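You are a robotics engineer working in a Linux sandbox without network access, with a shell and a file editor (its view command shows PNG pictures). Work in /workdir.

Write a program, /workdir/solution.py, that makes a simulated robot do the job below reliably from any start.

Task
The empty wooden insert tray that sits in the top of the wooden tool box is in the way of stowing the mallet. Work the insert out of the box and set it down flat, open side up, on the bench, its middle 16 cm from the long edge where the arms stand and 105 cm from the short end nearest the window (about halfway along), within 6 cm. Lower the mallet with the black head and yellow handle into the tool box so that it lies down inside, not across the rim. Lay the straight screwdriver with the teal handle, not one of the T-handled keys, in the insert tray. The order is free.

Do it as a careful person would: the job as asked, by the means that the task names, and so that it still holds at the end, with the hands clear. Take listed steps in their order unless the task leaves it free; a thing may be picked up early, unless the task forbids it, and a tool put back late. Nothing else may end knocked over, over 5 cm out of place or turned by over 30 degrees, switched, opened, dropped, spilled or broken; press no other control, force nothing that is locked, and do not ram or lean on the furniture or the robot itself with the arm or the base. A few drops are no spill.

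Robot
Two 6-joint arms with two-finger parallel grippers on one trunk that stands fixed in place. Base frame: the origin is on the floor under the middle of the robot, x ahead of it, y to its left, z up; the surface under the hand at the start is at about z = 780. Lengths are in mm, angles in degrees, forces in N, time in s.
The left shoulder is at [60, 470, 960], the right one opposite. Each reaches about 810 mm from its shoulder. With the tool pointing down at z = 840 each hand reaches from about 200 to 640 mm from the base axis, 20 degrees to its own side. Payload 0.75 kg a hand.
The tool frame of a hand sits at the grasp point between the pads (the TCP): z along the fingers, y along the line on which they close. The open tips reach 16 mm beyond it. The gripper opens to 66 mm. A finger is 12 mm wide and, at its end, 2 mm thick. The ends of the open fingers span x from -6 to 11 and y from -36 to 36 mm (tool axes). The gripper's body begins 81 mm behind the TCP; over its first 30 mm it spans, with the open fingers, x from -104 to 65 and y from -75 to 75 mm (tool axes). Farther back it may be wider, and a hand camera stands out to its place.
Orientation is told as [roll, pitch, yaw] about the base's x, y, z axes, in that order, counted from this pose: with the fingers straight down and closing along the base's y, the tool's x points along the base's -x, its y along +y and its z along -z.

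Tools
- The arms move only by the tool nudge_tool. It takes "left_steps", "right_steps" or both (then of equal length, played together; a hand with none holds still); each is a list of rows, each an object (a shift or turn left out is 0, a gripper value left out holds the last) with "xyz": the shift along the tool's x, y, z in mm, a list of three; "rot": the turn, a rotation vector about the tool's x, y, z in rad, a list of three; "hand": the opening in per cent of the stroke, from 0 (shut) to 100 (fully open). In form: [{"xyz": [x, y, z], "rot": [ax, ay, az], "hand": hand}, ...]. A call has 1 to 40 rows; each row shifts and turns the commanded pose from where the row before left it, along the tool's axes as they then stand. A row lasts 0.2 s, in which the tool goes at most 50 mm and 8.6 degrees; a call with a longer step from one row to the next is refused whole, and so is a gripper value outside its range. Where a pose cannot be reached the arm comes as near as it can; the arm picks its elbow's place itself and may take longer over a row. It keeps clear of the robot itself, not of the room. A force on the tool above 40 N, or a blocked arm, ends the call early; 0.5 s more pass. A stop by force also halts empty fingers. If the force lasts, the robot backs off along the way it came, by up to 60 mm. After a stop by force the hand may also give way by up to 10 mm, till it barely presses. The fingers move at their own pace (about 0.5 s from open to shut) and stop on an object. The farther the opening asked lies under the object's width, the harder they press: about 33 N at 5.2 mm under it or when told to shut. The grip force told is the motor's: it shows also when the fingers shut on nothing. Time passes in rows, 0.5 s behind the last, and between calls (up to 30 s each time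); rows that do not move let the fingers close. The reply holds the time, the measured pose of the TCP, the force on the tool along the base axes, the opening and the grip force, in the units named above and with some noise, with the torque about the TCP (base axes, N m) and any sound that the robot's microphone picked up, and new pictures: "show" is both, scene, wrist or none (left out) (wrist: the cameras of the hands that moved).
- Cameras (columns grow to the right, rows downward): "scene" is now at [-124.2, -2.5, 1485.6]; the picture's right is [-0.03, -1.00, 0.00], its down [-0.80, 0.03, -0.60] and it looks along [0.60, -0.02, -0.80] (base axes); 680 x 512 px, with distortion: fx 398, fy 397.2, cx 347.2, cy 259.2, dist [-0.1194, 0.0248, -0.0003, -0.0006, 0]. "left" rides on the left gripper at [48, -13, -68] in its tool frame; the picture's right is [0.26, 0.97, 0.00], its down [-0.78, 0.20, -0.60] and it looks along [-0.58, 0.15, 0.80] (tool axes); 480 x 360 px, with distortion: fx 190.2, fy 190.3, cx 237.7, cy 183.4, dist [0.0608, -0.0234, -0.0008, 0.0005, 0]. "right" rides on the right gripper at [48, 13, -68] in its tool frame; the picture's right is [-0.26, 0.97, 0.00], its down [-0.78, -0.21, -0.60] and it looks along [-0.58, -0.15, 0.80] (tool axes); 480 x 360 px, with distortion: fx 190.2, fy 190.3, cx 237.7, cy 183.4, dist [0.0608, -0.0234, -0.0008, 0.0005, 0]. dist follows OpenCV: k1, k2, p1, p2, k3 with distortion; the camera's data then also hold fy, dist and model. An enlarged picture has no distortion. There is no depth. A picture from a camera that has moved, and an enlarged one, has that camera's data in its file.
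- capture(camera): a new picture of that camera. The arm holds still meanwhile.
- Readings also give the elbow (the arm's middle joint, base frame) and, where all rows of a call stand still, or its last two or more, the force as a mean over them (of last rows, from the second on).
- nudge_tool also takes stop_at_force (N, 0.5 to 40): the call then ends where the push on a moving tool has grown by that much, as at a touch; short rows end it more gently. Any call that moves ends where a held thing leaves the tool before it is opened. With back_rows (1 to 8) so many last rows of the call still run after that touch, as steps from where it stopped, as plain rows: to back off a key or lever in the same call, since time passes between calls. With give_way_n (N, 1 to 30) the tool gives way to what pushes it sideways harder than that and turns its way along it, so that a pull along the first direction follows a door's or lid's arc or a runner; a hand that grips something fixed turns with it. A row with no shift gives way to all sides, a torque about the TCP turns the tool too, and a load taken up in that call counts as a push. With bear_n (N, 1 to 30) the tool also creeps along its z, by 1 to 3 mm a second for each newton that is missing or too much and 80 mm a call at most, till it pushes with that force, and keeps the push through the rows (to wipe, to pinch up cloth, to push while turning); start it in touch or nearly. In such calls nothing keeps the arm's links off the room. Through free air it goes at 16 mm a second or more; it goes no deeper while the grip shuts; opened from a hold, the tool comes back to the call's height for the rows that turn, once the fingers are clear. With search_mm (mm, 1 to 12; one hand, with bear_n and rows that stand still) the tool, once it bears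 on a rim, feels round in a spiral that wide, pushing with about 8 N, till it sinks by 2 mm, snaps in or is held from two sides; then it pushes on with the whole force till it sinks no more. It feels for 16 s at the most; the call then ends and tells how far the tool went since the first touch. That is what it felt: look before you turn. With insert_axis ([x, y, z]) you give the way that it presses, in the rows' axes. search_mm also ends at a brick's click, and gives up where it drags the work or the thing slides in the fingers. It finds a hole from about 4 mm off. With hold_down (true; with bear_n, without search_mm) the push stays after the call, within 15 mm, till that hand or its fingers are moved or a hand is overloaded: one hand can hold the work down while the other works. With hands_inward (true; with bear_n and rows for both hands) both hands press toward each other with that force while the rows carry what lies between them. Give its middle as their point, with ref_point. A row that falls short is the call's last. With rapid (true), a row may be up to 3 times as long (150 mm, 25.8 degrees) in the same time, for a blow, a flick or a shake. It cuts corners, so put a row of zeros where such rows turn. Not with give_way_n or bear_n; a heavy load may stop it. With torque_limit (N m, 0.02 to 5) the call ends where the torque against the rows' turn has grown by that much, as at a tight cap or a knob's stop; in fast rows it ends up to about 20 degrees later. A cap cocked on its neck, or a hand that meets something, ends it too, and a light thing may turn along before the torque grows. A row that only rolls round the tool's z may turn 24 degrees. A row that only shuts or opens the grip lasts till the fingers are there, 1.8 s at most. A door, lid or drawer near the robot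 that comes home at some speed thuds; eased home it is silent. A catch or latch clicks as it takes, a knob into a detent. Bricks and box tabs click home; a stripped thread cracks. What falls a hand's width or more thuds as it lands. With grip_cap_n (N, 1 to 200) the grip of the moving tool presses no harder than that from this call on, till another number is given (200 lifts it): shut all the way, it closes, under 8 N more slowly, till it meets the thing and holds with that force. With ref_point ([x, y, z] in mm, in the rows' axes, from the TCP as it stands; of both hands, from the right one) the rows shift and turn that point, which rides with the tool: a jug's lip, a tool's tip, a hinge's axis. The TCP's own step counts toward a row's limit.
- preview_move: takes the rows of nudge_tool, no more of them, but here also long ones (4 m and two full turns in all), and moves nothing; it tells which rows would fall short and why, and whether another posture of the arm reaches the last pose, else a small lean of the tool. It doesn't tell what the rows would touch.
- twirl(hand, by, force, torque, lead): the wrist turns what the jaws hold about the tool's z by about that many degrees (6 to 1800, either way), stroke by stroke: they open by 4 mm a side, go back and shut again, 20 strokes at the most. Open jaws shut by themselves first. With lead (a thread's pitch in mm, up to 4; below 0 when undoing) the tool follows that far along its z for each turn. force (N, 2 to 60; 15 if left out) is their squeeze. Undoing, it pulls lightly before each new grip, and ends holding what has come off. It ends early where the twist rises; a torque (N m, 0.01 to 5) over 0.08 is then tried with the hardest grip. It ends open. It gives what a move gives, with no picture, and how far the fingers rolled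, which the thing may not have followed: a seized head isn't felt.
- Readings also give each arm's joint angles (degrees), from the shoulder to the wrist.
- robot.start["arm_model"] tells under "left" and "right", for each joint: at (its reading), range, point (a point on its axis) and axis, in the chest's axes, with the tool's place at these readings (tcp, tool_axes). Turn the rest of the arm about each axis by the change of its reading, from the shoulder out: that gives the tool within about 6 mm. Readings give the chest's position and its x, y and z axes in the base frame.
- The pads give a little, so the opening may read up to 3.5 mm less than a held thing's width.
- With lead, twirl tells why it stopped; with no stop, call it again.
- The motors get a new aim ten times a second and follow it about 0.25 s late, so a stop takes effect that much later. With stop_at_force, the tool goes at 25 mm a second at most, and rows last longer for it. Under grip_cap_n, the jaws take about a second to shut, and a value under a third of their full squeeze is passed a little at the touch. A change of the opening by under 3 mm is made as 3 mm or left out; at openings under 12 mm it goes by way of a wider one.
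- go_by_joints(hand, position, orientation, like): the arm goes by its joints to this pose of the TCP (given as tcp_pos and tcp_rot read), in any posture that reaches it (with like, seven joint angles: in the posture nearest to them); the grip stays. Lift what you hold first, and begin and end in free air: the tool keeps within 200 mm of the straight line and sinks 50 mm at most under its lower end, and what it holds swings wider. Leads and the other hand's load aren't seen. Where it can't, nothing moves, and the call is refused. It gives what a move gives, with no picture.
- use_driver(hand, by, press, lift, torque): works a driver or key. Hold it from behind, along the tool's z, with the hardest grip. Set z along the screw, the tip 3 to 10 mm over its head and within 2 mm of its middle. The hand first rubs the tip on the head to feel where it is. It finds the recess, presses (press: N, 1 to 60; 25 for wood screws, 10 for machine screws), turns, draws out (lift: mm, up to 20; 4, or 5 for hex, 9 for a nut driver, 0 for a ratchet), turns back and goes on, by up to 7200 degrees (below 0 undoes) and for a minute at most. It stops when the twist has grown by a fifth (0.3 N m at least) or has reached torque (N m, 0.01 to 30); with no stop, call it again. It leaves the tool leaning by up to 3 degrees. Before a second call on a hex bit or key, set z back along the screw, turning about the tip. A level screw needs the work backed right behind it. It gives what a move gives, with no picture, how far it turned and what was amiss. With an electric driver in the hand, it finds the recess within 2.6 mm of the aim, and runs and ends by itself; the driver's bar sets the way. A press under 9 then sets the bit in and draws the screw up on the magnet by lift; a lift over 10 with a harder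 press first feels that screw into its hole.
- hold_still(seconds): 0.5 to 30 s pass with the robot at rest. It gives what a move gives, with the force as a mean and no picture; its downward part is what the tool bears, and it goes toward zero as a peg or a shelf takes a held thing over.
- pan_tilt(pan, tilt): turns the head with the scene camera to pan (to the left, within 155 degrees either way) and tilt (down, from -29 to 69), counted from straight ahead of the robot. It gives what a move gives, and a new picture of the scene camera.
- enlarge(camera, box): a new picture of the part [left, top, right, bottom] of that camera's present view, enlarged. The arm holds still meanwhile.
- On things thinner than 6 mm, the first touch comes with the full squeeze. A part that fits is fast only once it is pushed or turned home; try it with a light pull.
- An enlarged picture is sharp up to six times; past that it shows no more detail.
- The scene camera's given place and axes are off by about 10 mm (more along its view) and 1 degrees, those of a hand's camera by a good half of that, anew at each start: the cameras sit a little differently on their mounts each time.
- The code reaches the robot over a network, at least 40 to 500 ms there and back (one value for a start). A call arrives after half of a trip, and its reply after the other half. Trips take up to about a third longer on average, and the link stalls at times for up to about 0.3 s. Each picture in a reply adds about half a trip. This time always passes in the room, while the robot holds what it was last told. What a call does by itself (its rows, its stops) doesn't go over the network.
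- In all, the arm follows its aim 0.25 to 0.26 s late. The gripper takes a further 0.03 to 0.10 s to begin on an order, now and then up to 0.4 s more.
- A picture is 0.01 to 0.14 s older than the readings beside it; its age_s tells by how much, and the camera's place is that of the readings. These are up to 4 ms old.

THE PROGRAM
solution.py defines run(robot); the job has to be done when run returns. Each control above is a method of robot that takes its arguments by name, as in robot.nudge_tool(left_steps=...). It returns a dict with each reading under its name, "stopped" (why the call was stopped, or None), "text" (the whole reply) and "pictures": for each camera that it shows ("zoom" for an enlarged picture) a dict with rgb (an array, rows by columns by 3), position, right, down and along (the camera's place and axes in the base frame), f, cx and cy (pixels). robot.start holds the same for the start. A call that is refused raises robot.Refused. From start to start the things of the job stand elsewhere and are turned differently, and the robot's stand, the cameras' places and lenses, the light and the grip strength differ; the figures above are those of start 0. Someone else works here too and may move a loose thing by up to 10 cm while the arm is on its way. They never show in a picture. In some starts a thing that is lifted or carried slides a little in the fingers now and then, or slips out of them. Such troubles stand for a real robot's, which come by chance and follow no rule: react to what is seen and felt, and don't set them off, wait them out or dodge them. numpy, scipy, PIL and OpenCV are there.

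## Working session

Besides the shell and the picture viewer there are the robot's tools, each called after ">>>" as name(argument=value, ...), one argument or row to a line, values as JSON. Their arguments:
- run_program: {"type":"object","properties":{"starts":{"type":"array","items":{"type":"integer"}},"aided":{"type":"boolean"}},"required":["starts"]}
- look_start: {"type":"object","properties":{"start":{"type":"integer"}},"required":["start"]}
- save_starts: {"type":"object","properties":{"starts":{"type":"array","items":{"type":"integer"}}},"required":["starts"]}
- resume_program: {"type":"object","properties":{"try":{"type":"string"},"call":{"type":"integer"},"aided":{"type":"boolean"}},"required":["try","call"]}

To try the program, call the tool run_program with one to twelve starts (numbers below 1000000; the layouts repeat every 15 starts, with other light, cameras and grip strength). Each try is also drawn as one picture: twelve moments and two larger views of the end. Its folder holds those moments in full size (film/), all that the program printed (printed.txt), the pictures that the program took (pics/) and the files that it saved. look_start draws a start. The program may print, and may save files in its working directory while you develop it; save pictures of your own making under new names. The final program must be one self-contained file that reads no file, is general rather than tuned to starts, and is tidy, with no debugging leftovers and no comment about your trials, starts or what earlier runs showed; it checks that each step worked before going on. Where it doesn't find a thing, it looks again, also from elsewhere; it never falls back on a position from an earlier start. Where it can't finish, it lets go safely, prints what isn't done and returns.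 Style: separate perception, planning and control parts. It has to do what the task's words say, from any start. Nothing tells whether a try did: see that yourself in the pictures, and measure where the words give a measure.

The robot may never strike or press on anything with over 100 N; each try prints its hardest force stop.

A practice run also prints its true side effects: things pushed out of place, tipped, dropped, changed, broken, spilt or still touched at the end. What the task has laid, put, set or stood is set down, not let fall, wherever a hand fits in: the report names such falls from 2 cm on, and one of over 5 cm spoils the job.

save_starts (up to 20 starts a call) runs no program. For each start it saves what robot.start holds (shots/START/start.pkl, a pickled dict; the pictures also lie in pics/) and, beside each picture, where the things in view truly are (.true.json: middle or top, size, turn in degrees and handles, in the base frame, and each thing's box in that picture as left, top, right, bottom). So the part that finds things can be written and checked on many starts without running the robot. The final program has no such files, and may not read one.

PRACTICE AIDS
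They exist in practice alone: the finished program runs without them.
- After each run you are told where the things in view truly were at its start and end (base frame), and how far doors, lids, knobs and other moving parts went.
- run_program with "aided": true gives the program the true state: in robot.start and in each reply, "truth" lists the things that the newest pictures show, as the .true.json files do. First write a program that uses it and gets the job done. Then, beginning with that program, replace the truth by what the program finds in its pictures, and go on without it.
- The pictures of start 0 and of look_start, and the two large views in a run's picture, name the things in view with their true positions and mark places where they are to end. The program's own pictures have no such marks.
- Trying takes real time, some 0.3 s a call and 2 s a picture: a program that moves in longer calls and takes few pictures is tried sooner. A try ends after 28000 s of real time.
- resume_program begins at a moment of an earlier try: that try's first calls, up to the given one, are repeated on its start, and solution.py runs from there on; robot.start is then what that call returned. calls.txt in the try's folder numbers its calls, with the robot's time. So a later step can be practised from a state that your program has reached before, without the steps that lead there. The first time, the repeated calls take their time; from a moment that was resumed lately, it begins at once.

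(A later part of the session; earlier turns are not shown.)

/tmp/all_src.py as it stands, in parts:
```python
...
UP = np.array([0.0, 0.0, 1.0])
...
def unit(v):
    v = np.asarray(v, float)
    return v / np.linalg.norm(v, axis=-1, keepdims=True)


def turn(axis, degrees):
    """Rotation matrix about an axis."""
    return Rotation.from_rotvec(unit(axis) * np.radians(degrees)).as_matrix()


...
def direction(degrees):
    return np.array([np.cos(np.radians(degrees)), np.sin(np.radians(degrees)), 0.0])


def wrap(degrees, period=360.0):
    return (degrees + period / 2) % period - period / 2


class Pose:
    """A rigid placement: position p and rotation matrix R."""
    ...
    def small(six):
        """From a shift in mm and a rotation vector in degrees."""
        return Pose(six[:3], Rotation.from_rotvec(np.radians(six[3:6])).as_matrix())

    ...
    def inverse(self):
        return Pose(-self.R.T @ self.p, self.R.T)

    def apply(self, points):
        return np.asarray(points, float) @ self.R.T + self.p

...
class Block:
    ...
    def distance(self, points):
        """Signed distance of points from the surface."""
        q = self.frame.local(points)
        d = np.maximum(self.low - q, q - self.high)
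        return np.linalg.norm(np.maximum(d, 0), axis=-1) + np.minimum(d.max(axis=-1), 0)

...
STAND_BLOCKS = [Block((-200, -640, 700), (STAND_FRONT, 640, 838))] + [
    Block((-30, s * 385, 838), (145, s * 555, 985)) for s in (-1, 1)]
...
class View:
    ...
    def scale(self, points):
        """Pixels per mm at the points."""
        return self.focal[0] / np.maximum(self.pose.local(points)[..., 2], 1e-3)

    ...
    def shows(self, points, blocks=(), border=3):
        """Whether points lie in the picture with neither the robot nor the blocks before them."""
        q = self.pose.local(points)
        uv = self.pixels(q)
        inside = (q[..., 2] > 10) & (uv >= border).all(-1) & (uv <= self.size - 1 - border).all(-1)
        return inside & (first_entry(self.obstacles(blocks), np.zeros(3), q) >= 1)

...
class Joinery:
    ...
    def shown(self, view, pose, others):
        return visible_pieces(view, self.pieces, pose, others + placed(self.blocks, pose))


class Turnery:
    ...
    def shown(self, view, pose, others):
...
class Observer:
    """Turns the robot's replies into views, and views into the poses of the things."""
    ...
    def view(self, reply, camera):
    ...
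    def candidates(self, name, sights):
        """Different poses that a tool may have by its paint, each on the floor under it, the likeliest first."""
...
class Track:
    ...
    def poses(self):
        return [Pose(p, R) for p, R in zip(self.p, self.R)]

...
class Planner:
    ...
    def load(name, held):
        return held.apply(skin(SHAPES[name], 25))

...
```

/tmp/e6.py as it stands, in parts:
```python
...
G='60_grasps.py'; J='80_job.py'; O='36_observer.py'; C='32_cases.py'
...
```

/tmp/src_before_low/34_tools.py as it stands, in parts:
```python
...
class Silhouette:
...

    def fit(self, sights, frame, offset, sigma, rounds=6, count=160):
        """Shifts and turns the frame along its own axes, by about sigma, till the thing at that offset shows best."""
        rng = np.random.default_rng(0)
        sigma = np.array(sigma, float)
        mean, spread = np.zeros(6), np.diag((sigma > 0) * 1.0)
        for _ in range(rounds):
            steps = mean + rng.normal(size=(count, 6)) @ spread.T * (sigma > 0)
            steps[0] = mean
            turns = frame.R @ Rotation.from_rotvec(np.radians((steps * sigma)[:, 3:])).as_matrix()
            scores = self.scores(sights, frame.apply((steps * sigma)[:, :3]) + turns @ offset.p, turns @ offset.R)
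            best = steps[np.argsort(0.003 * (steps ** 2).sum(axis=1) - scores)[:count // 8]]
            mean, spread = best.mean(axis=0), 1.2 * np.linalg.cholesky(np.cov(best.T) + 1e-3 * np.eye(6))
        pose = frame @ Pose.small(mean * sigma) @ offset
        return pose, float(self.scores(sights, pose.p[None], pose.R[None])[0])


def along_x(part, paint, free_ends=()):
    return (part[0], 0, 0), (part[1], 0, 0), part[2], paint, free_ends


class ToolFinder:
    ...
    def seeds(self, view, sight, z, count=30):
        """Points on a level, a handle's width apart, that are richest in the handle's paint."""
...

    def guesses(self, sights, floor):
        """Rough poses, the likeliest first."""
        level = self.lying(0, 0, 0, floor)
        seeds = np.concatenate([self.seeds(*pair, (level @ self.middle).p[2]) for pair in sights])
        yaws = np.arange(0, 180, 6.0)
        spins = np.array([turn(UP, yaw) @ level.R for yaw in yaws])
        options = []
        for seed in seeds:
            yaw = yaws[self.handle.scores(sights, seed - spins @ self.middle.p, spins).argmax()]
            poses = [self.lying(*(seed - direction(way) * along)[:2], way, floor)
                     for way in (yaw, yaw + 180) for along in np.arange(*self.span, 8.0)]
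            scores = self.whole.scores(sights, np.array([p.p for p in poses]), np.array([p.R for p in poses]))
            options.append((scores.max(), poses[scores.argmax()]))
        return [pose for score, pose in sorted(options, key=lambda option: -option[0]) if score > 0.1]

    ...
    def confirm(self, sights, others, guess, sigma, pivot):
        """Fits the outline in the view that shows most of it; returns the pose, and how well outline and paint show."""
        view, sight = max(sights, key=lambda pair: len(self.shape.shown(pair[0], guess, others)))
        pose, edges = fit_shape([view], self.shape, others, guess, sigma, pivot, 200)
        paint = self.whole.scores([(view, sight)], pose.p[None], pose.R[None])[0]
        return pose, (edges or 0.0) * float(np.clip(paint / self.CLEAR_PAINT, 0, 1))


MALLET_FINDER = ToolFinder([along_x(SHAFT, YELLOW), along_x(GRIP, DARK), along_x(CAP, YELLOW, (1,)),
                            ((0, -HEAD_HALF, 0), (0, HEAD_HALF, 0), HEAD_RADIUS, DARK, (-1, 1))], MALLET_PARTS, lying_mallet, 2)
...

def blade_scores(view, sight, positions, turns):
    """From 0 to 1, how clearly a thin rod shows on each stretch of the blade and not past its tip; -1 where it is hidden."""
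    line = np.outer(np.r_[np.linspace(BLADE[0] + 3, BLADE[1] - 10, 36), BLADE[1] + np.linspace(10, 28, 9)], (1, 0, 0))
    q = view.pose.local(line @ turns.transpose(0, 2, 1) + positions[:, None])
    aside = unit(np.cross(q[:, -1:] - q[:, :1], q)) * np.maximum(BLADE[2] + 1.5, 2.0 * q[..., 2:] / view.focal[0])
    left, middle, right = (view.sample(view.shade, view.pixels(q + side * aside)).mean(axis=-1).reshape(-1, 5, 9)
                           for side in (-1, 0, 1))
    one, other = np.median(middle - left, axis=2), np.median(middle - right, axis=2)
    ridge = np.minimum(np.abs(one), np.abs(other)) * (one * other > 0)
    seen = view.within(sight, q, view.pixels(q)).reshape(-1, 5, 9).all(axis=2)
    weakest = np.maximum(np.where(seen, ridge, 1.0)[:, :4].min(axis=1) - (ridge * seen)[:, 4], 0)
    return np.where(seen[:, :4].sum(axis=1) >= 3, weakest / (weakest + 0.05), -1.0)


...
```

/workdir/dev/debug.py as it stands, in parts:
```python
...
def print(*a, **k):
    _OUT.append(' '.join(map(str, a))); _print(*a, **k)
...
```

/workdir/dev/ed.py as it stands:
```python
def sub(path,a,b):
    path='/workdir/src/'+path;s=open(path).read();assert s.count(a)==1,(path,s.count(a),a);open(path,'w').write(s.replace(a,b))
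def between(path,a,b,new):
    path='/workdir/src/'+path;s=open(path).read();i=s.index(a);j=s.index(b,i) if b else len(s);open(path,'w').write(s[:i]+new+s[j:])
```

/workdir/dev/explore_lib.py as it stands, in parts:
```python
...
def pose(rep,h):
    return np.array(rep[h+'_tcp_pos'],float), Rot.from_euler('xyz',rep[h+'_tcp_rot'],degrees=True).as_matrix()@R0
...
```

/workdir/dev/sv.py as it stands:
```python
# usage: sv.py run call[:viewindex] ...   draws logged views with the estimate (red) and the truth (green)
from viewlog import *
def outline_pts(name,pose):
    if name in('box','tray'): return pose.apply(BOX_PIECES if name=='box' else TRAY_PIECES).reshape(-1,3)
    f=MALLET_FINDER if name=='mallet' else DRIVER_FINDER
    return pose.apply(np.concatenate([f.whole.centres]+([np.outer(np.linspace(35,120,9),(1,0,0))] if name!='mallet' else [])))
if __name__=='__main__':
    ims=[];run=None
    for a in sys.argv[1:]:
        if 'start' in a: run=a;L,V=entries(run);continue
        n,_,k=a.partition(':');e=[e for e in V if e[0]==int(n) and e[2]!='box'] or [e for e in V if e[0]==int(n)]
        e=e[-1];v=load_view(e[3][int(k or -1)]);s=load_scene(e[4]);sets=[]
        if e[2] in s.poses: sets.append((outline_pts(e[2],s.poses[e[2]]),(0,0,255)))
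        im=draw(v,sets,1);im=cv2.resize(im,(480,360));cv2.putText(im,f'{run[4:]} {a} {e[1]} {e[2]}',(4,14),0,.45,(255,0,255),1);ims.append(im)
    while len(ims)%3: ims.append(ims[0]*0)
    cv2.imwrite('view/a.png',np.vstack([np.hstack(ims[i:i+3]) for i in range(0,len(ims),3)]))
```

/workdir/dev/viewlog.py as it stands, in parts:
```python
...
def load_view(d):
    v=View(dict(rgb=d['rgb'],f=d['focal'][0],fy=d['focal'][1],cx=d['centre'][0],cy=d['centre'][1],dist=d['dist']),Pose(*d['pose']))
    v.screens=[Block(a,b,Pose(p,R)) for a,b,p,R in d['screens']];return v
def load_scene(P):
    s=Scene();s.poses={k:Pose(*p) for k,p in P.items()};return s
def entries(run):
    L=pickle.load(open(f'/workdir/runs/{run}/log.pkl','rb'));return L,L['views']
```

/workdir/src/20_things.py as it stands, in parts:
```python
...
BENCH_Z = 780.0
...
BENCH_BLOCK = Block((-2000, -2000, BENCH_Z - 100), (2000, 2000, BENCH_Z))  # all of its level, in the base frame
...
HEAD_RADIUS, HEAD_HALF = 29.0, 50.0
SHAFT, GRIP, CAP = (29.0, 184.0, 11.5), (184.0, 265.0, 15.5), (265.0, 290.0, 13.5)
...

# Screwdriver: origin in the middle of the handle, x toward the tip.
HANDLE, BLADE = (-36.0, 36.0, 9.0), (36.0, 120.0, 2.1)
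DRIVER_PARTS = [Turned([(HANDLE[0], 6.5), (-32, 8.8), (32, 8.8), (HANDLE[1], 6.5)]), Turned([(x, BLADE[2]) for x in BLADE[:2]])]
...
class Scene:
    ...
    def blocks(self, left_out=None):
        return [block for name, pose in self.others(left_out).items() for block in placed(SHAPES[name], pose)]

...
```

```bash
cd /workdir && cat dev/viewlog.py dev/build_drop.sh; cat dev/lib.py | head -40; python - <<'E'
import sys; sys.path.insert(0,'dev')
import pickle,glob
for run in ['028_start180','028_start186','028_start187','028_start189','028_start190','029_start198']:
    L=pickle.load(open('runs/'+run+'/log.pkl','rb'))
    V=[e for e in L['views'] if e[2]=='mallet']
    last=None
    for i,e in enumerate(L['log']):
        for t in e[-1].get('truth',[]) or []:
            if t['name']=='rubber mallet' and 'centre' in t:
                s=(tuple(t['centre']),t['yaw'],t['tilt'])
                if last is None or max(abs(a-b) for a,b in zip(s[0],last[0]))>5: print(run,i+1,s,t.get('size'))
                last=s
    print([ (e[0],e[1][0],len(e[3])) for e in V])
E
```

```text
from lib import *
def load_view(d):
    v=View(dict(rgb=d['rgb'],f=d['focal'][0],fy=d['focal'][1],cx=d['centre'][0],cy=d['centre'][1],dist=d['dist']),Pose(*d['pose']))
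    v.screens=[Block(a,b,Pose(p,R)) for a,b,p,R in d['screens']];return v
def load_scene(P):
    s=Scene();s.poses={k:Pose(*p) for k,p in P.items()};return s
def entries(run):
    L=pickle.load(open(f'/workdir/runs/{run}/log.pkl','rb'));return L,L['views']
# usage: build_drop.sh name lo hi aside onlylook
cd /workdir; (cat src/*.py dev/debug.py; echo "DROP_NAME, DROP_RANGE, DROP_ASIDE, DROP_ONLY_LOOK = '$1', ($2, $3), $4, $5"; cat dev/drop.py) > solution.py; python -c "import solution"
import glob,pickle,sys,json
sys.path.insert(0,'/workdir/dev')
from mont import mont
_src=''.join(open(f).read() for f in sorted(glob.glob('/workdir/src/*.py')))
open('/tmp/all_src.py','w').write(_src)
exec(compile(_src,'/tmp/all_src.py','exec'))
np.set_printoptions(precision=1,suppress=True,linewidth=200)
BOX_PIECES,TRAY_PIECES=BOX.pieces,TRAY.pieces
def bgr(a): return np.ascontiguousarray(a[...,::-1])
def draw(view,sets,scale=1,gain=1.0):
    im=cv2.resize(bgr(np.clip(view.rgb*gain,0,255).astype(np.uint8)),None,fx=scale,fy=scale,interpolation=cv2.INTER_CUBIC)
    for pts,col in sets:
        for u,v in (view.project(np.reshape(pts,(-1,3)))+0.5)*scale-0.5:
            if abs(u)<5000 and abs(v)<5000: cv2.circle(im,(int(round(u)),int(round(v))),0 if scale<2 else 1,col,-1)
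    return im
def truth_of(things,T=None):
    T={} if T is None else T
    for t in things:
        if 'centre' in t or t['name']=='stone workbench':T[t['name']]=t
    return T
def shot_truth(i):
    T={}
    for c in ['scene','left','right']: truth_of(json.load(open(f'/workdir/shots/{i}/pics/000_{c}.true.json'))['things'],T)
    return T
def true_scene(T):
    s=Scene();b=T['wooden tool box'];t=T['tool tray']
    s.poses['box']=Pose.flat(*b['centre'][:2],780,b['yaw']+90)@Pose((-7,0,0));s.poses['tray']=Pose.flat(*t['centre'][:2],t['centre'][2]-14,t['yaw']+90)
    if 'rubber mallet' in T:
        m=T['rubber mallet'];c=np.array(m['centre'])+direction(m['yaw'])*130.5;s.poses['mallet']=lying_mallet(c[0],c[1],m['yaw']+180,m['foot_top_z'][0])
    if 'teal screwdriver' in T:
        m=T['teal screwdriver'];c=np.array(m['centre'])-direction(m['yaw'])*42.5;s.poses['screwdriver']=lying_driver(c[0],c[1],m['yaw'],m['foot_top_z'][0])
    w=T['stone workbench']['top'];s.bench=Pose.flat(w[0]-610,w[1]-1060,780,0)
    return s
def desc(tool):
    z=tool.R[:,2];return f"{tool.p} xyaw {heading(tool.R[:,0]):.0f} tilt {np.degrees(np.arccos(-z[2])):.0f} to {heading(-z):.0f}"
def observer(start,scene=None): return Observer({h:ArmModel(start,h) for h in SIDES},scene or Scene())
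def raw_view(rep,start,c): return observer(start).view(rep,c)
def true_view(rep,start,c,s):
    v=raw_view(rep,start,c);org=read_pose(rep,c) if c!='scene' else v.pose;rel=org.inverse()@v.pose
    pieces=np.concatenate([s.poses['box'].apply(BOX_PIECES),s.poses['tray'].apply(TRAY_PIECES)])
028_start180 1 ((480.0, -365.0, 809.0), 20.0, 0) [319.0, 101.0, 58.0]
028_start180 66 ((478.0, -359.0, 809.0), 20.0, 0) [319.0, 101.0, 58.0]
028_start180 67 ((473.0, -370.0, 834.0), 19.0, 1) [319.0, 101.0, 58.0]
028_start180 68 ((477.0, -366.0, 848.0), 19.0, 0) [319.0, 101.0, 58.0]
028_start180 71 ((373.0, -125.0, 1068.0), -47.0, 15) [319.0, 101.0, 58.0]
028_start180 72 ((398.0, -98.0, 909.0), -53.0, 44) [319.0, 101.0, 58.0]
028_start180 73 ((392.0, -106.0, 907.0), -52.0, 38) [319.0, 101.0, 58.0]
028_start180 196 ((385.0, -110.0, 907.0), -41.0, 38) [319.0, 101.0, 58.0]
[(14, 'l', 1), (32, 'l', 1), (56, 'l', 1), (60, 'l', 1), (70, 'h', 2), (79, 'l', 1), (80, 'l', 1), (197, 'l', 1), (201, 'l', 1), (205, 'l', 1), (208, 'l', 1), (212, 'l', 1), (216, 'l', 1), (222, 'l', 1), (226, 'l', 1), (230, 'l', 1), (234, 'l', 1), (238, 'l', 1), (241, 'l', 1)]
028_start186 1 ((516.0, -342.0, 809.0), 15.0, 0) [319.0, 101.0, 58.0]
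028_start186 67 ((514.0, -335.0, 809.0), 16.0, 0) [319.0, 101.0, 58.0]
028_start186 68 ((511.0, -349.0, 831.0), 15.0, 1) [319.0, 101.0, 58.0]
028_start186 69 ((517.0, -344.0, 847.0), 16.0, 1) [319.0, 101.0, 58.0]
028_start186 72 ((419.0, -108.0, 1074.0), -54.0, 16) [319.0, 101.0, 58.0]
028_start186 73 ((422.0, -98.0, 907.0), -57.0, 37) [319.0, 101.0, 58.0]
028_start186 126 ((572.0, -193.0, 943.0), 43.0, 85) [319.0, 101.0, 58.0]
028_start186 127 ((553.0, -51.0, 914.0), -59.0, 54) [319.0, 101.0, 58.0]
[(14, 'l', 1), (32, 'l', 1), (56, 'l', 1), (61, 'l', 1), (71, 'h', 2), (80, 'l', 1), (113, 'l', 1), (117, 'l', 1), (121, 'l', 1), (124, 'l', 1), (127, 'l', 1), (131, 'l', 1), (137, 'l', 1), (140, 'l', 1), (144, 'l', 1), (147, 'l', 1), (152, 'l', 1), (155, 'l', 1), (156, 'l', 1), (157, 'l', 1), (161, 'l', 1), (165, 'l', 1), (170, 'l', 1), (173, 'l', 1), (174, 'l', 1), (178, 'l', 1), (182, 'l', 1), (185, 'l', 1), (189, 'l', 1), (192, 'l', 1), (193, 'l', 1), (194, 'l', 1), (198, 'l', 1), (202, 'l', 1), (206, 'l', 1), (209, 'l', 1), (213, 'l', 1), (217, 'l', 1), (221, 'l', 1), (224, 'l', 1), (225, 'l', 1), (229, 'l', 1)]
028_start187 1 ((570.0, -310.0, 809.0), -177.0, 0) [319.0, 101.0, 58.0]
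028_start187 70 ((571.0, -313.0, 839.0), -177.0, 1) [319.0, 101.0, 58.0]
028_start187 73 ((466.0, -43.0, 1064.0), -98.0, 23) [319.0, 101.0, 58.0]
028_start187 74 ((495.0, -12.0, 819.0), -97.0, 0) [319.0, 101.0, 58.0]
[(14, 'l', 1), (31, 'l', 1), (59, 'l', 1), (63, 'l', 1), (72, 'h', 2), (81, 'l', 1), (82, 'l', 1), (112, 'l', 1), (113, 'l', 1), (119, 'l', 1), (123, 'l', 1), (127, 'l', 1), (131, 'l', 1), (135, 'l', 1), (141, 'l', 1)]
028_start189 1 ((618.0, -320.0, 809.0), -170.0, 0) [319.0, 101.0, 58.0]
028_start189 64 ((629.0, -349.0, 809.0), -168.0, 0) [319.0, 101.0, 58.0]
028_start189 65 ((645.0, -392.0, 809.0), -164.0, 0) [319.0, 101.0, 58.0]
028_start189 77 ((648.0, -401.0, 809.0), -166.0, 0) [319.0, 101.0, 58.0]
028_start189 78 ((637.0, -396.0, 843.0), -165.0, 10) [319.0, 101.0, 58.0]
028_start189 79 ((641.0, -395.0, 861.0), -165.0, 11) [319.0, 101.0, 58.0]
028_start189 82 ((471.0, -274.0, 915.0), -114.0, 55) [319.0, 101.0, 58.0]
028_start189 101 ((461.0, -272.0, 917.0), -107.0, 56) [319.0, 101.0, 58.0]
028_start189 123 ((468.0, -272.0, 917.0), -107.0, 56) [319.0, 101.0, 58.0]
028_start189 125 ((461.0, -270.0, 919.0), -94.0, 58) [319.0, 101.0, 58.0]
[(14, 'l', 1), (33, 'l', 1), (61, 'l', 1), (66, 'l', 1), (68, 'l', 1), (81, 'h', 2), (90, 'l', 1), (91, 'l', 1), (92, 'l', 1), (96, 'l', 1), (100, 'l', 1), (103, 'l', 1), (104, 'l', 1), (108, 'l', 1), (111, 'l', 1), (114, 'l', 1), (131, 'l', 1), (133, 'l', 1), (152, 'l', 1), (155, 'l', 1), (156, 'l', 1), (157, 'l', 1), (161, 'l', 1), (164, 'l', 1), (167, 'l', 1), (168, 'l', 1), (169, 'l', 1), (173, 'l', 1), (206, 'l', 1), (212, 'l', 1)]
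028_start190 1 ((582.0, -331.0, 809.0), 162.0, 0) [319.0, 101.0, 58.0]
028_start190 75 ((575.0, -334.0, 809.0), 163.0, 0) [319.0, 101.0, 58.0]
028_start190 76 ((533.0, -371.0, 809.0), 162.0, 0) [319.0, 101.0, 58.0]
028_start190 92 ((531.0, -374.0, 840.0), 162.0, 1) [319.0, 101.0, 58.0]
028_start190 95 ((515.0, -263.0, 1033.0), -169.0, 3) [319.0, 101.0, 58.0]
028_start190 96 ((563.0, -213.0, 818.0), -155.0, 87) [319.0, 101.0, 58.0]
028_start190 97 ((573.0, -210.0, 815.0), -155.0, 90) [319.0, 101.0, 58.0]
028_start190 124 ((567.0, -214.0, 815.0), -156.0, 89) [319.0, 101.0, 58.0]
028_start190 125 ((494.0, -321.0, 817.0), -165.0, 94) [319.0, 101.0, 58.0]
028_start190 193 ((516.0, -300.0, 821.0), -168.0, 87) [319.0, 101.0, 58.0]
028_start190 194 ((519.0, -300.0, 815.0), -168.0, 87) [319.0, 101.0, 58.0]
[(14, 'l', 1), (38, 'l', 1), (63, 'l', 1), (67, 'l', 1), (81, 'l', 1), (85, 'l', 1), (94, 'h', 2), (103, 'l', 1), (107, 'l', 1), (110, 'l', 1), (113, 'l', 1), (115, 'l', 1), (130, 'l', 1), (131, 'l', 1), (132, 'l', 1), (136, 'l', 1), (139, 'l', 1), (142, 'l', 1), (143, 'l', 1), (147, 'l', 1), (150, 'l', 1), (152, 'l', 1), (155, 'l', 1), (156, 'l', 1), (160, 'l', 1), (163, 'l', 1), (174, 'l', 1), (175, 'l', 1), (176, 'l', 1), (180, 'l', 1), (183, 'l', 1), (186, 'l', 1), (187, 'l', 1), (191, 'l', 1), (196, 'l', 1), (197, 'l', 1), (198, 'l', 1), (202, 'l', 1), (205, 'l', 1), (233, 'l', 1), (234, 'l', 1), (235, 'l', 1), (239, 'l', 1), (242, 'l', 1), (248, 'l', 1), (251, 'l', 1), (257, 'l', 1), (260, 'l', 1)]
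029_start198 1 ((561.0, -301.0, 809.0), -177.0, 0) [319.0, 101.0, 58.0]
029_start198 77 ((561.0, -310.0, 809.0), -178.0, 0) [319.0, 101.0, 58.0]
029_start198 78 ((563.0, -311.0, 837.0), -178.0, 0) [319.0, 101.0, 58.0]
029_start198 81 ((489.0, -312.0, 987.0), -161.0, 1) [319.0, 101.0, 58.0]
029_start198 82 ((504.0, -241.0, 825.0), -159.0, 75) [319.0, 101.0, 58.0]
029_start198 83 ((505.0, -235.0, 815.0), -161.0, 88) [319.0, 101.0, 58.0]
029_start198 126 ((468.0, -325.0, 816.0), -167.0, 89) [319.0, 101.0, 58.0]
[(14, 'l', 1), (41, 'l', 1), (66, 'l', 1), (70, 'l', 1), (80, 'h', 2), (92, 'l', 1), (95, 'l', 1), (98, 'l', 1), (114, 'l', 1), (131, 'l', 1), (135, 'l', 1), (138, 'l', 1), (141, 'l', 1), (144, 'l', 1), (148, 'l', 1), (151, 'l', 1), (153, 'l', 1), (156, 'l', 1), (160, 'l', 1), (163, 'l', 1), (174, 'l', 1), (175, 'l', 1), (179, 'l', 1), (182, 'l', 1), (185, 'l', 1), (189, 'l', 1), (215, 'l', 1), (216, 'l', 1), (220, 'l', 1), (226, 'l', 1), (232, 'l', 1)]
```

```bash
cd /workdir && python dev/sv.py 028_start180 79 197 028_start186 80 113 028_start189 90 96 028_start190 103 107 029_start198 92
```

```text
(no output)
```

View /workdir/view/a.png

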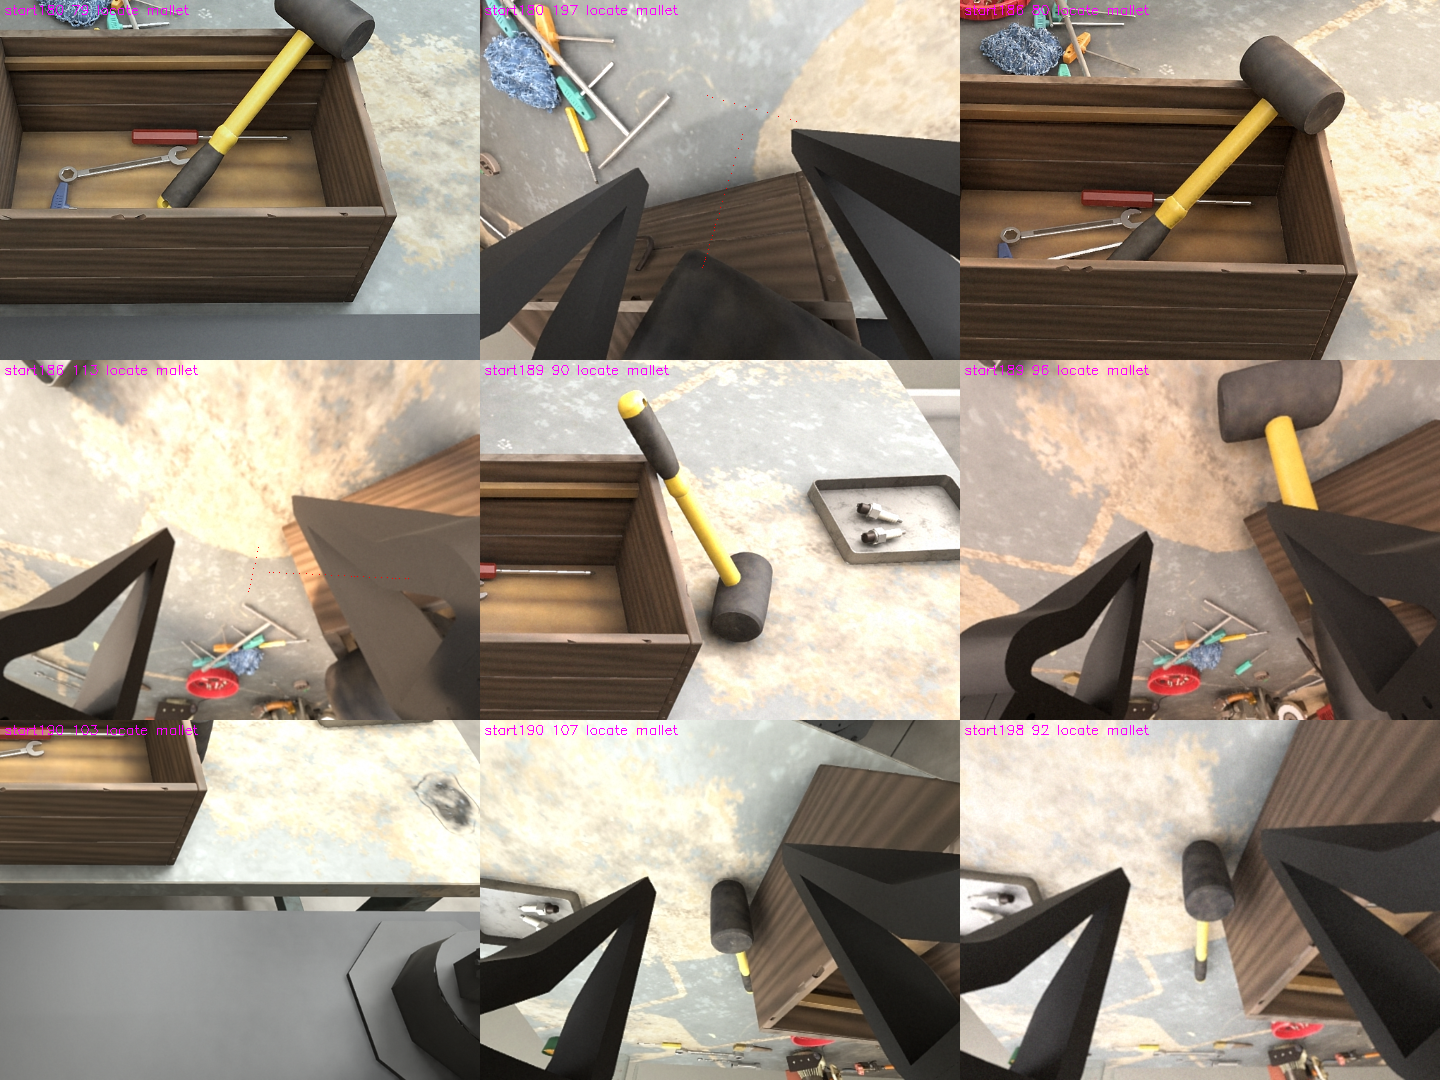

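```bash
cd /workdir && rm -rf backup/src_030 && cp -r src backup/src_030 && python - <<'E'
import sys; sys.path.insert(0,'/workdir/dev')
from ed import *
import inspect; print(inspect.getsource(sub), inspect.getsource(between))
E
```

```text
def sub(path,a,b):
    path='/workdir/src/'+path;s=open(path).read();assert s.count(a)==1,(path,s.count(a),a);open(path,'w').write(s.replace(a,b))
 def between(path,a,b,new):
    path='/workdir/src/'+path;s=open(path).read();i=s.index(a);j=s.index(b,i) if b else len(s);open(path,'w').write(s[:i]+new+s[j:])
```

```bash
cd /workdir && python - <<'E'
import sys; sys.path.insert(0,'/workdir/dev')
from ed import *
between('34_tools.py','    def fit(self, sights, frame, offset, sigma, rounds=6','def along_x','''    def fit(self, sights, frame, offset, sigma, penalty=lambda positions, turns: 0.0, rounds=6, count=160):
        """Shifts and turns the frame along its own axes, by about sigma, till the thing at that offset shows best."""
        def worth(steps):
            turns = frame.R @ Rotation.from_rotvec(np.radians((steps * sigma)[:, 3:])).as_matrix()
            positions, turns = frame.apply((steps * sigma)[:, :3]) + turns @ offset.p, turns @ offset.R
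            return self.scores(sights, positions, turns) - penalty(positions, turns)

        rng = np.random.default_rng(0)
        sigma = np.array(sigma, float)
        mean, spread = np.zeros(6), np.diag((sigma > 0) * 1.0)
        for _ in range(rounds):
            steps = mean + rng.normal(size=(count, 6)) @ spread.T * (sigma > 0)
            steps[0] = mean
            best = steps[np.argsort(0.003 * (steps ** 2).sum(axis=1) - worth(steps))[:count // 8]]
            mean, spread = best.mean(axis=0), 1.2 * np.linalg.cholesky(np.cov(best.T) + 1e-3 * np.eye(6))
        return frame @ Pose.small(mean * sigma) @ offset, float(worth(mean[None])[0])


''')
between('34_tools.py','    def guesses(self, sights, floor):','            poses = [self.lying(*(seed','''    def handles(self, sights, floor):
        """For each point that may lie on the handle: how well that shows, the point and the way in which the handle runs."""
        level, yaws = self.lying(0, 0, 0, floor), np.arange(0, 180, 6.0)
        spins = np.array([turn(UP, yaw) @ level.R for yaw in yaws])
        for seed in np.concatenate([self.seeds(*pair, (level @ self.middle).p[2]) for pair in sights]):
            scores = self.handle.scores(sights, seed - spins @ self.middle.p, spins)
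            yield scores.max(), seed, yaws[scores.argmax()]

    def guesses(self, sights, floor):
        """Rough poses, the likeliest first."""
        options = []
        for _, seed, yaw in self.handles(sights, floor):
''')
sub('34_tools.py','''def blade_scores(''','''def unrest(blocks, positions, turns):
    """For poses of the mallet, how far its head and its handle are from both resting on some blocks."""
    centres = MALLET_BALLS[:, :3] @ turns.transpose(0, 2, 1) + positions[:, None]
    gaps = np.min([block.distance(centres) for block in blocks], axis=0) - MALLET_BALLS[:, 3]
    return np.abs(gaps[:, :3].min(axis=1)) + np.abs(gaps[:, 3:].min(axis=1))


def fallen_mallet_guesses(view, sight, blocks, count=12000):
    """Poses of a mallet that rests on the blocks in any way, the likeliest first.

    Its handle is swung in the plane in which the view shows it.
    """
    finder, sights, rng, fits = MALLET_FINDER, [(view, sight)], np.random.default_rng(0), []
    handles = [handle for rise in (0, 80, 160) for handle in finder.handles(sights, BENCH_Z + rise)]
    for _, seed, yaw in sorted(handles, key=lambda handle: -handle[0])[:8]:
        ray, along = unit(seed - view.pose.p), direction(yaw)
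        normal = unit(np.cross(ray, along))
        swings = Rotation.from_euler("ZX", rng.uniform(-np.pi, np.pi, (count, 2))).as_matrix()
        turns = np.column_stack([along, np.cross(normal, along), normal]) @ swings
        positions = seed + ray / ray[2] * rng.uniform(-50, 50, (count, 1)) - turns[..., 0] * rng.uniform(*SHAFT[:2], (count, 1))
        resting = np.argsort(unrest(blocks, positions, turns))[:count // 12]
        best = resting[finder.whole.scores(sights, positions[resting], turns[resting]).argmax()]
        fits.append(finder.whole.fit(sights, Pose(positions[best], turns[best]) @ finder.middle, finder.middle.inverse(),
                                     (12, 12, 12, 20, 6, 6), lambda *poses: 0.004 * unrest(blocks, *poses), 10))
    return [pose for pose, score in sorted(fits, key=lambda fit: -fit[1]) if score > 0.1]


def blade_scores(''')
sub('20_things.py','''
# Screwdriver: origin''','''MALLET_BALLS = np.array([(0, y, 0, HEAD_RADIUS) for y in (HEAD_RADIUS - HEAD_HALF, 0, HEAD_HALF - HEAD_RADIUS)]
                        + [(x, 0, 0, r) for a, b, r in (SHAFT, GRIP, CAP) for x in np.arange(b - r, a, -14)])

# Screwdriver: origin''')
E
cat > dev/t70.py <<'E'
from viewlog import *
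import time
CASES={'028_start180':74,'028_start186':74,'028_start189':83,'028_start190':97,'029_start198':83,'028_start187':74}
def cases(only=None):
    for run,after in CASES.items():
        if only and not any(o in run for o in only): continue
        L,V=entries(run)
        def truth(n):
            out=None
            for e in L['log'][:n]:
                for t in e[-1].get('truth',[]) or []:
                    if t['name']=='rubber mallet' and 'centre' in t: out=t
            return out
        for e in V:
            if e[2]=='mallet' and e[0]>after and e[1]=='locate': yield run,e,truth(e[0])
if __name__=='__main__':
  last=None;n=0
  for run,e,t in cases(sys.argv[1:]):
    n=n+1 if run==last else 0;last=run
    if n>=8: continue
    s=load_scene(e[4]);v=load_view(e[3][0]);o=Observer({},s)
    sights=o.sights('mallet',[v]);others=s.blocks('mallet');blocks=others+[BENCH_BLOCK]+STAND_BLOCKS[:1]
    t0=time.time();G=fallen_mallet_guesses(*sights[0],blocks);out=[]
    for g in G[:3]:
        p,sc=MALLET_FINDER.confirm(sights,others,g,(5,5,5,6,3,3),g@MALLET_FINDER.middle)
        f=lambda p:f"{np.linalg.norm(p.apply((130.5,0,0))-t['centre']):.0f},{wrap(p.yaw+180-t['yaw']):.0f},{p.tilt if p.tilt<90 else 180-p.tilt:.0f}"
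        out.append(f"[{f(g)} > {f(p)} s{sc:.2f} u{unrest(blocks,p.p[None],p.R[None])[0]:.0f}]")
    print(run[9:],e[0],'H' if v.size[0]==480 else 'Z',t['tilt'],' '.join(out),f'{time.time()-t0:.0f}s')
E
(python dev/t70.py 180 186 189 > /tmp/a.txt 2>&1 &) ; python dev/t70.py 190 198 187 > /tmp/b.txt 2>&1; sleep 20; cat /tmp/a.txt /tmp/b.txt
```

```text
180 79 Z 38 [67,10,46 > 57,9,55 s0.65 u17] [68,10,47 > 60,9,50 s0.64 u13] [69,10,55 > 64,9,64 s0.70 u10] 5s
180 80 Z 38 [67,10,45 > 61,9,45 s0.59 u12] [67,10,46 > 60,9,46 s0.57 u11] [65,11,33 > 58,8,38 s0.60 u23] 5s
180 197 H 38 [395,2,80 > 393,5,79 s0.30 u5] [291,-2,31 > 290,4,32 s0.19 u22] [350,-146,6 > 348,-149,7 s0.11 u20] 5s
180 201 H 38 [325,-171,53 > 332,-166,57 s0.06 u17] [325,-170,54 > 333,-166,55 s0.06 u14] [322,-168,39 > 312,-168,37 s0.16 u11] 5s
180 205 H 38 [339,111,27 > 335,105,24 s0.17 u32] [434,146,18 > 434,149,15 s0.02 u0] [371,129,87 > 372,130,84 s0.02 u3] 5s
180 208 H 38 [10,3,39 > 9,2,41 s0.80 u0] [9,4,42 > 9,2,41 s0.80 u2] [10,3,76 > 10,3,79 s0.64 u10] 5s
180 212 H 38 [36,175,87 > 28,180,89 s0.41 u4] [236,-86,84 > 240,-87,85 s0.29 u9] [773,-127,66 > 773,-126,66 s0.22 u8] 5s
180 216 H 38 [11,0,40 > 10,1,39 s0.89 u6] [11,1,44 > 11,1,40 s0.88 u5] [10,1,39 > 8,2,38 s0.91 u6] 5s
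186 80 Z 37 [9,-0,74 > 6,-0,79 s0.63 u11] [9,-0,73 > 6,0,80 s0.63 u15] [10,-0,75 > 8,-2,78 s0.62 u7] 5s
186 113 H 37 [775,-49,11 > 775,-49,11 s0.00 u4] [716,-50,39 > 716,-50,39 s0.00 u8] [551,128,21 > 550,130,18 s0.00 u44] 5s
186 117 H 37 [697,-3,13 > 696,-4,11 s0.37 u27] [937,-37,40 > 936,-34,41 s0.00 u13] [686,2,20 > 685,-3,20 s0.58 u29] 5s
186 121 H 38 [14,1,41 > 8,-0,41 s0.84 u8] [15,1,50 > 14,-0,54 s0.65 u14] [35,46,47 > 34,44,45 s0.26 u16] 5s
186 124 H 38 [13,1,41 > 8,-0,41 s0.80 u8] [15,3,74 > 20,-1,74 s0.64 u16] [34,53,65 > 34,50,65 s0.23 u13] 5s
186 127 H 54 [598,-47,20 > 597,-45,20 s0.56 u7] [556,-34,86 > 556,-34,86 s0.00 u1] [484,151,29 > 484,151,29 s0.35 u13] 5s
186 131 H 54 [749,-96,61 > 750,-97,58 s0.33 u5] [883,88,84 > 885,87,87 s0.61 u50] [540,41,21 > 539,41,22 s0.47 u32] 5s
186 137 H 54 [614,-48,15 > 614,-45,19 s0.56 u15] [484,148,44 > 484,148,44 s0.00 u1] [548,148,30 > 548,148,30 s0.00 u2] 5s
189 90 Z 55 [6,-3,50 > 5,-2,51 s0.61 u2] [6,-3,50 > 5,-1,51 s0.61 u3] [6,-4,50 > 2,-5,50 s0.61 u10] 5s
189 91 Z 55 [6,-4,50 > 5,-2,51 s0.60 u3] [6,-4,50 > 1,-5,50 s0.60 u9] [6,-4,51 > 2,-5,50 s0.60 u9] 5s
189 92 Z 55 [6,-4,50 > 5,-1,51 s0.60 u3] [6,-4,50 > 5,-1,51 s0.60 u3] [6,-4,50 > 5,-1,51 s0.60 u2] 5s
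189 96 H 55 [8,-1,51 > 6,-1,51 s0.88 u8] [8,-0,51 > 6,-1,51 s0.88 u9] [83,21,57 > 82,22,58 s0.52 u19] 5s
189 100 H 55 [6,5,53 > 7,1,50 s0.89 u4] [5,3,53 > 7,1,50 s0.89 u4] [5,2,53 > 7,1,50 s0.88 u4] 5s
189 103 Z 56 [7,-4,52 > 1,-4,52 s0.59 u8] [7,-4,52 > 1,-4,52 s0.60 u9] [106,-49,17 > 107,-50,18 s0.39 u28] 5s
189 104 Z 56 [7,-4,52 > 1,-4,52 s0.60 u8] [6,-3,52 > 1,-4,52 s0.60 u9] [109,-48,18 > 102,-46,24 s0.38 u32] 5s
189 108 H 56 [12,-0,51 > 11,1,51 s0.85 u6] [13,1,51 > 11,1,51 s0.85 u6] [12,-0,51 > 11,1,51 s0.86 u6] 5s
190 103 Z 90 [393,-112,42 > 394,-108,42 s0.31 u13] [240,30,72 > 236,32,74 s0.32 u21] [393,-113,42 > 394,-110,40 s0.31 u15] 5s
190 107 H 90 [27,3,90 > 26,4,87 s0.45 u6] [36,1,77 > 38,2,82 s0.39 u7] [610,-152,30 > 609,-154,27 s0.67 u33] 5s
190 110 H 90 [13,2,86 > 13,3,89 s0.79 u8] [16,3,11 > 15,4,22 s0.57 u10] [16,3,8 > 13,4,12 s0.57 u4] 5s
190 113 H 90 [27,1,84 > 27,5,86 s0.70 u17] [24,2,78 > 26,4,79 s0.68 u7] [22,2,53 > 20,6,56 s0.64 u19] 5s
190 115 H 90 [21,5,20 > 29,3,25 s0.69 u20] [22,5,25 > 29,3,31 s0.67 u20] [1109,-142,26 > 1109,-146,25 s0.63 u8] 5s
190 130 Z 87 [10,5,88 > 12,2,89 s0.69 u9] [10,4,88 > 12,2,89 s0.69 u8] [11,5,88 > 12,2,89 s0.69 u8] 5s
190 131 Z 87 [11,5,87 > 11,2,90 s0.71 u11] [11,5,88 > 11,2,90 s0.70 u11] [11,5,88 > 11,2,90 s0.70 u11] 5s
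190 132 Z 87 [8,1,84 > 11,2,89 s0.88 u8] [91,22,43 > 93,26,43 s0.54 u5] [93,22,44 > 94,26,43 s0.53 u5] 5s
198 92 H 92 [33,-3,54 > 36,-3,53 s0.46 u29] [33,-3,54 > 36,-2,60 s0.43 u26] [27,-4,81 > 24,-3,85 s0.62 u17] 5s
198 95 H 92 [27,-4,87 > 20,-3,87 s0.63 u3] [37,166,45 > 38,168,44 s0.41 u6] [23,-5,61 > 20,-4,65 s0.61 u5] 5s
198 98 H 92 [21,-2,8 > 29,-2,14 s0.68 u25] [40,176,10 > 44,175,12 s0.47 u23] [36,175,9 > 40,177,10 s0.49 u26] 5s
198 114 H 92 [14,-3,34 > 8,-2,33 s0.65 u13] [15,-3,31 > 23,-2,34 s0.61 u15] [142,-102,11 > 132,-100,12 s0.09 u9] 5s
198 131 Z 92 [23,-1,89 > 10,-3,89 s0.74 u9] [23,-1,89 > 14,-4,89 s0.74 u9] [23,-1,88 > 14,-4,89 s0.75 u9] 5s
198 135 H 92 [38,175,64 > 34,176,65 s0.37 u8] [78,3,46 > 76,-1,48 s0.50 u28] [112,-1,72 > 110,1,84 s0.20 u5] 5s
198 138 H 92 [16,176,89 > 15,176,86 s0.53 u7] [16,176,90 > 15,176,86 s0.53 u9] [19,177,89 > 21,176,87 s0.57 u10] 5s
198 141 H 92 [33,179,77 > 33,180,77 s0.32 u25] [33,179,67 > 33,179,67 s0.32 u13] [44,-176,74 > 48,-177,77 s0.33 u14] 5s
187 81 Z 0 [52,-172,65 > 58,-173,57 s0.42 u13] [55,-170,37 > 59,-169,33 s0.46 u15] [137,132,57 > 138,135,49 s0.28 u19] 5s
187 82 Z 0 [20,-0,52 > 29,2,50 s0.58 u20] [71,176,19 > 73,177,9 s0.55 u17] [67,175,15 > 71,177,14 s0.55 u13] 5s
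187 112 Z 0 [52,-172,65 > 58,-173,67 s0.36 u14] [52,-172,65 > 58,-173,62 s0.38 u15] [155,62,75 > 157,67,78 s0.18 u18] 5s
187 113 Z 0 [71,176,20 > 73,177,16 s0.55 u14] [68,175,14 > 72,177,11 s0.57 u17] [64,175,11 > 68,179,5 s0.59 u18] 5s
187 119 H 0 [13,-0,57 > 18,-0,53 s0.69 u17] [13,1,89 > 18,-1,88 s0.72 u9] [63,175,14 > 69,175,16 s0.42 u13] 5s
187 123 H 0 [11,-1,78 > 13,-1,76 s0.73 u13] [10,-1,26 > 8,-1,27 s0.70 u5] [11,-1,77 > 13,-1,75 s0.73 u11] 5s
187 127 H 0 [365,-123,55 > 363,-123,59 s0.04 u4] [372,-129,57 > 372,-132,60 s0.05 u3] 5s
187 131 H 0 [221,77,32 > 213,80,32 s0.23 u18] [272,33,41 > 274,26,41 s0.14 u40] [396,-94,26 > 394,-97,25 s0.23 u13] 5s
```

```bash
cd /workdir && cat > dev/t71.py <<'E'
from t70 import *
import t70
for run in ['028_start183','029_start195','029_start201','029_start202','029_start204']:
    L,V=entries(run);n=[e[0] for e in V if e[1]=='held_tool' and e[2]=='mallet'];t70.CASES[run]=(n[0]+1,n[1]-5)
rows=[]
for run in list(t70.CASES)[int(sys.argv[1])::2]:
  a=t70.CASES[run];hi=1e9
  if isinstance(a,tuple): t70.CASES[run],hi=a
  for n,(run,e,t) in enumerate(cases([run])):
    if n>=22 or e[0]>hi: continue
    s=load_scene(e[4]);v=load_view(e[3][0]);s.poses.pop('mallet',None);o=Observer({},s)
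    sights=o.sights('mallet',[v]);others=s.blocks('mallet');blocks=others+[BENCH_BLOCK]+STAND_BLOCKS[:1]
    G=[(g,0) for g in fallen_mallet_guesses(*sights[0],blocks)[:5]]+[(g,1) for g in o.candidates('mallet',sights)[:2]];fits=[]
    for g,lev in G:
        p,sc=MALLET_FINDER.confirm(sights,others,g,(5,5,5,6,3,3),g@MALLET_FINDER.middle)
        fits.append(dict(lev=lev,edges=sc,paint=MALLET_FINDER.whole.scores(sights,p.p[None],p.R[None])[0],u=unrest(blocks,p.p[None],p.R[None])[0],
          d=np.linalg.norm(p.apply((130.5,0,0))-t['centre']),yaw=wrap(p.yaw+180-t['yaw']),tilt=min(p.tilt,180-p.tilt),scale=v.scale(p.p),n=len(MALLET_FINDER.shape.shown(v,p,others)),head=v.shows(p.p[None],others)[0]))
    rows.append((run,e[0],'H' if v.size[0]==480 else 'Z',min(t['tilt'],180-t['tilt']),fits))
pickle.dump(rows,open(f'/tmp/t71_{sys.argv[1]}.pkl','wb'))
E
(python dev/t71.py 0 > /tmp/a.txt 2>&1 &) ; timeout 570 python dev/t71.py 1 > /tmp/b.txt 2>&1; cat /tmp/a.txt /tmp/b.txt; ls /tmp/t71*
```

```text
/tmp/t71_1.pkl
```

```bash
cd /workdir && while pgrep -f t71.py >/dev/null; do sleep 5; done; cat > dev/t72.py <<'E'
import pickle,numpy as np
rows=pickle.load(open('/tmp/t71_0.pkl','rb'))+pickle.load(open('/tmp/t71_1.pkl','rb'))
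good=[];bad=[]
for run,n,k,tilt,fits in rows:
    if not fits: continue
    for f in fits: f['c']=f['edges']+f['paint']-0.004*f['u']+0.08*f['lev']
    f=max(fits,key=lambda f:f['c']);ok=f['d']<35 and abs(f['yaw'])<12
    (good if ok else bad).append((f['c'],run[9:],n,k,f,tilt))
fmt=lambda r:f"{r[0]:.2f} {r[1]}:{r[2]}{r[3]} l{r[4]['lev']} e{r[4]['edges']:.2f} p{r[4]['paint']:.2f} u{r[4]['u']:.0f} d{r[4]['d']:.0f} y{r[4]['yaw']:.0f} t{r[4]['tilt']:.0f}/{r[5]} n{r[4]['n']} s{r[4]['scale']:.2f}"
print(len(good),len(bad));print('BAD');[print(fmt(r)) for r in sorted(bad,key=lambda r:-r[0])[:14]]
print('GOOD low');[print(fmt(r)) for r in sorted(good,key=lambda r:r[0])[:16]]
print(np.round(np.percentile([r[0] for r in good],[25,50,75]),2))
print('wrong tilt',[f"{r[0]:.2f} {r[1]}:{r[2]}{r[3]} {r[4]['tilt']:.0f}/{r[5]}" for r in good if abs(r[4]['tilt']-r[5])>15 and r[0]>0.95])
E
python dev/t72.py
```

```text
75 48
BAD
1.17 186:165H l0 e0.78 p0.45 u16 d98 y127 t50/54 n16 s0.45
1.16 190:115H l1 e0.69 p0.46 u18 d39 y4 t4/90 n35 s12.64
1.11 190:163H l0 e0.68 p0.51 u20 d39 y2 t67/90 n51 s3.13
1.06 198:163H l0 e0.65 p0.46 u16 d50 y-1 t78/88 n48 s3.04
0.98 187:113Z l1 e0.55 p0.39 u8 d51 y-175 t4/0 n48 s1.16
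0.96 198:138H l0 e0.59 p0.42 u13 d28 y176 t90/88 n35 s0.68
0.95 198:151H l0 e0.67 p0.47 u45 d57 y-1 t3/88 n47 s3.83
0.94 187:82Z l1 e0.50 p0.41 u14 d56 y-175 t3/0 n47 s1.15
0.89 198:148H l1 e0.55 p0.29 u9 d99 y-1 t3/88 n28 s0.66
0.89 198:179H l1 e0.50 p0.35 u14 d60 y-3 t2/88 n32 s0.75
0.86 198:160H l0 e0.60 p0.31 u13 d45 y-1 t84/88 n29 s0.81
0.83 198:189H l0 e0.57 p0.31 u12 d40 y-2 t85/88 n29 s0.82
0.82 186:156Z l0 e0.57 p0.28 u8 d142 y-116 t51/54 n36 s1.57
0.82 186:127H l0 e0.56 p0.28 u7 d597 y-45 t20/54 n11 s0.29
GOOD low
0.79 198:141H l1 e0.43 p0.31 u8 d19 y1 t5/88 n46 s3.05
0.82 198:92H l0 e0.62 p0.27 u17 d24 y-3 t85/88 n29 s0.73
0.82 190:150H l0 e0.51 p0.40 u21 d17 y2 t5/87 n53 s2.01
0.88 190:139H l0 e0.59 p0.41 u31 d29 y2 t76/87 n46 s2.53
0.89 190:160H l0 e0.48 p0.43 u6 d29 y2 t89/90 n28 s0.80
0.91 183:109Z l0 e0.67 p0.33 u22 d17 y-2 t7/3 n68 s1.08
0.93 180:234H l0 e0.48 p0.52 u17 d28 y-4 t33/38 n56 s0.80
0.94 183:110Z l1 e0.62 p0.26 u5 d11 y5 t5/3 n59 s1.09
0.96 189:157Z l0 e0.49 p0.50 u6 d5 y-2 t54/58 n66 s1.39
0.98 189:156Z l0 e0.55 p0.45 u6 d3 y-4 t54/58 n75 s1.26
1.01 189:168Z l0 e0.53 p0.51 u6 d7 y-1 t54/58 n73 s1.26
1.02 204:85H l0 e0.73 p0.36 u17 d7 y1 t2/0 n63 s2.84
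1.02 189:155Z l0 e0.54 p0.50 u6 d5 y-2 t54/58 n73 s1.22
1.04 198:114H l1 e0.63 p0.38 u12 d32 y-1 t5/88 n36 s5.71
1.05 189:103Z l0 e0.60 p0.48 u9 d1 y-4 t52/56 n74 s1.23
1.05 189:167Z l0 e0.56 p0.51 u5 d8 y-0 t55/58 n74 s1.23
[1.07 1.14 1.24]
wrong tilt ['1.17 180:80Z 53/38', '1.08 198:95H 61/88', '1.06 198:98H 7/88', '1.04 198:114H 5/88', '1.09 186:80Z 78/37', '1.13 187:119H 88/0']
```

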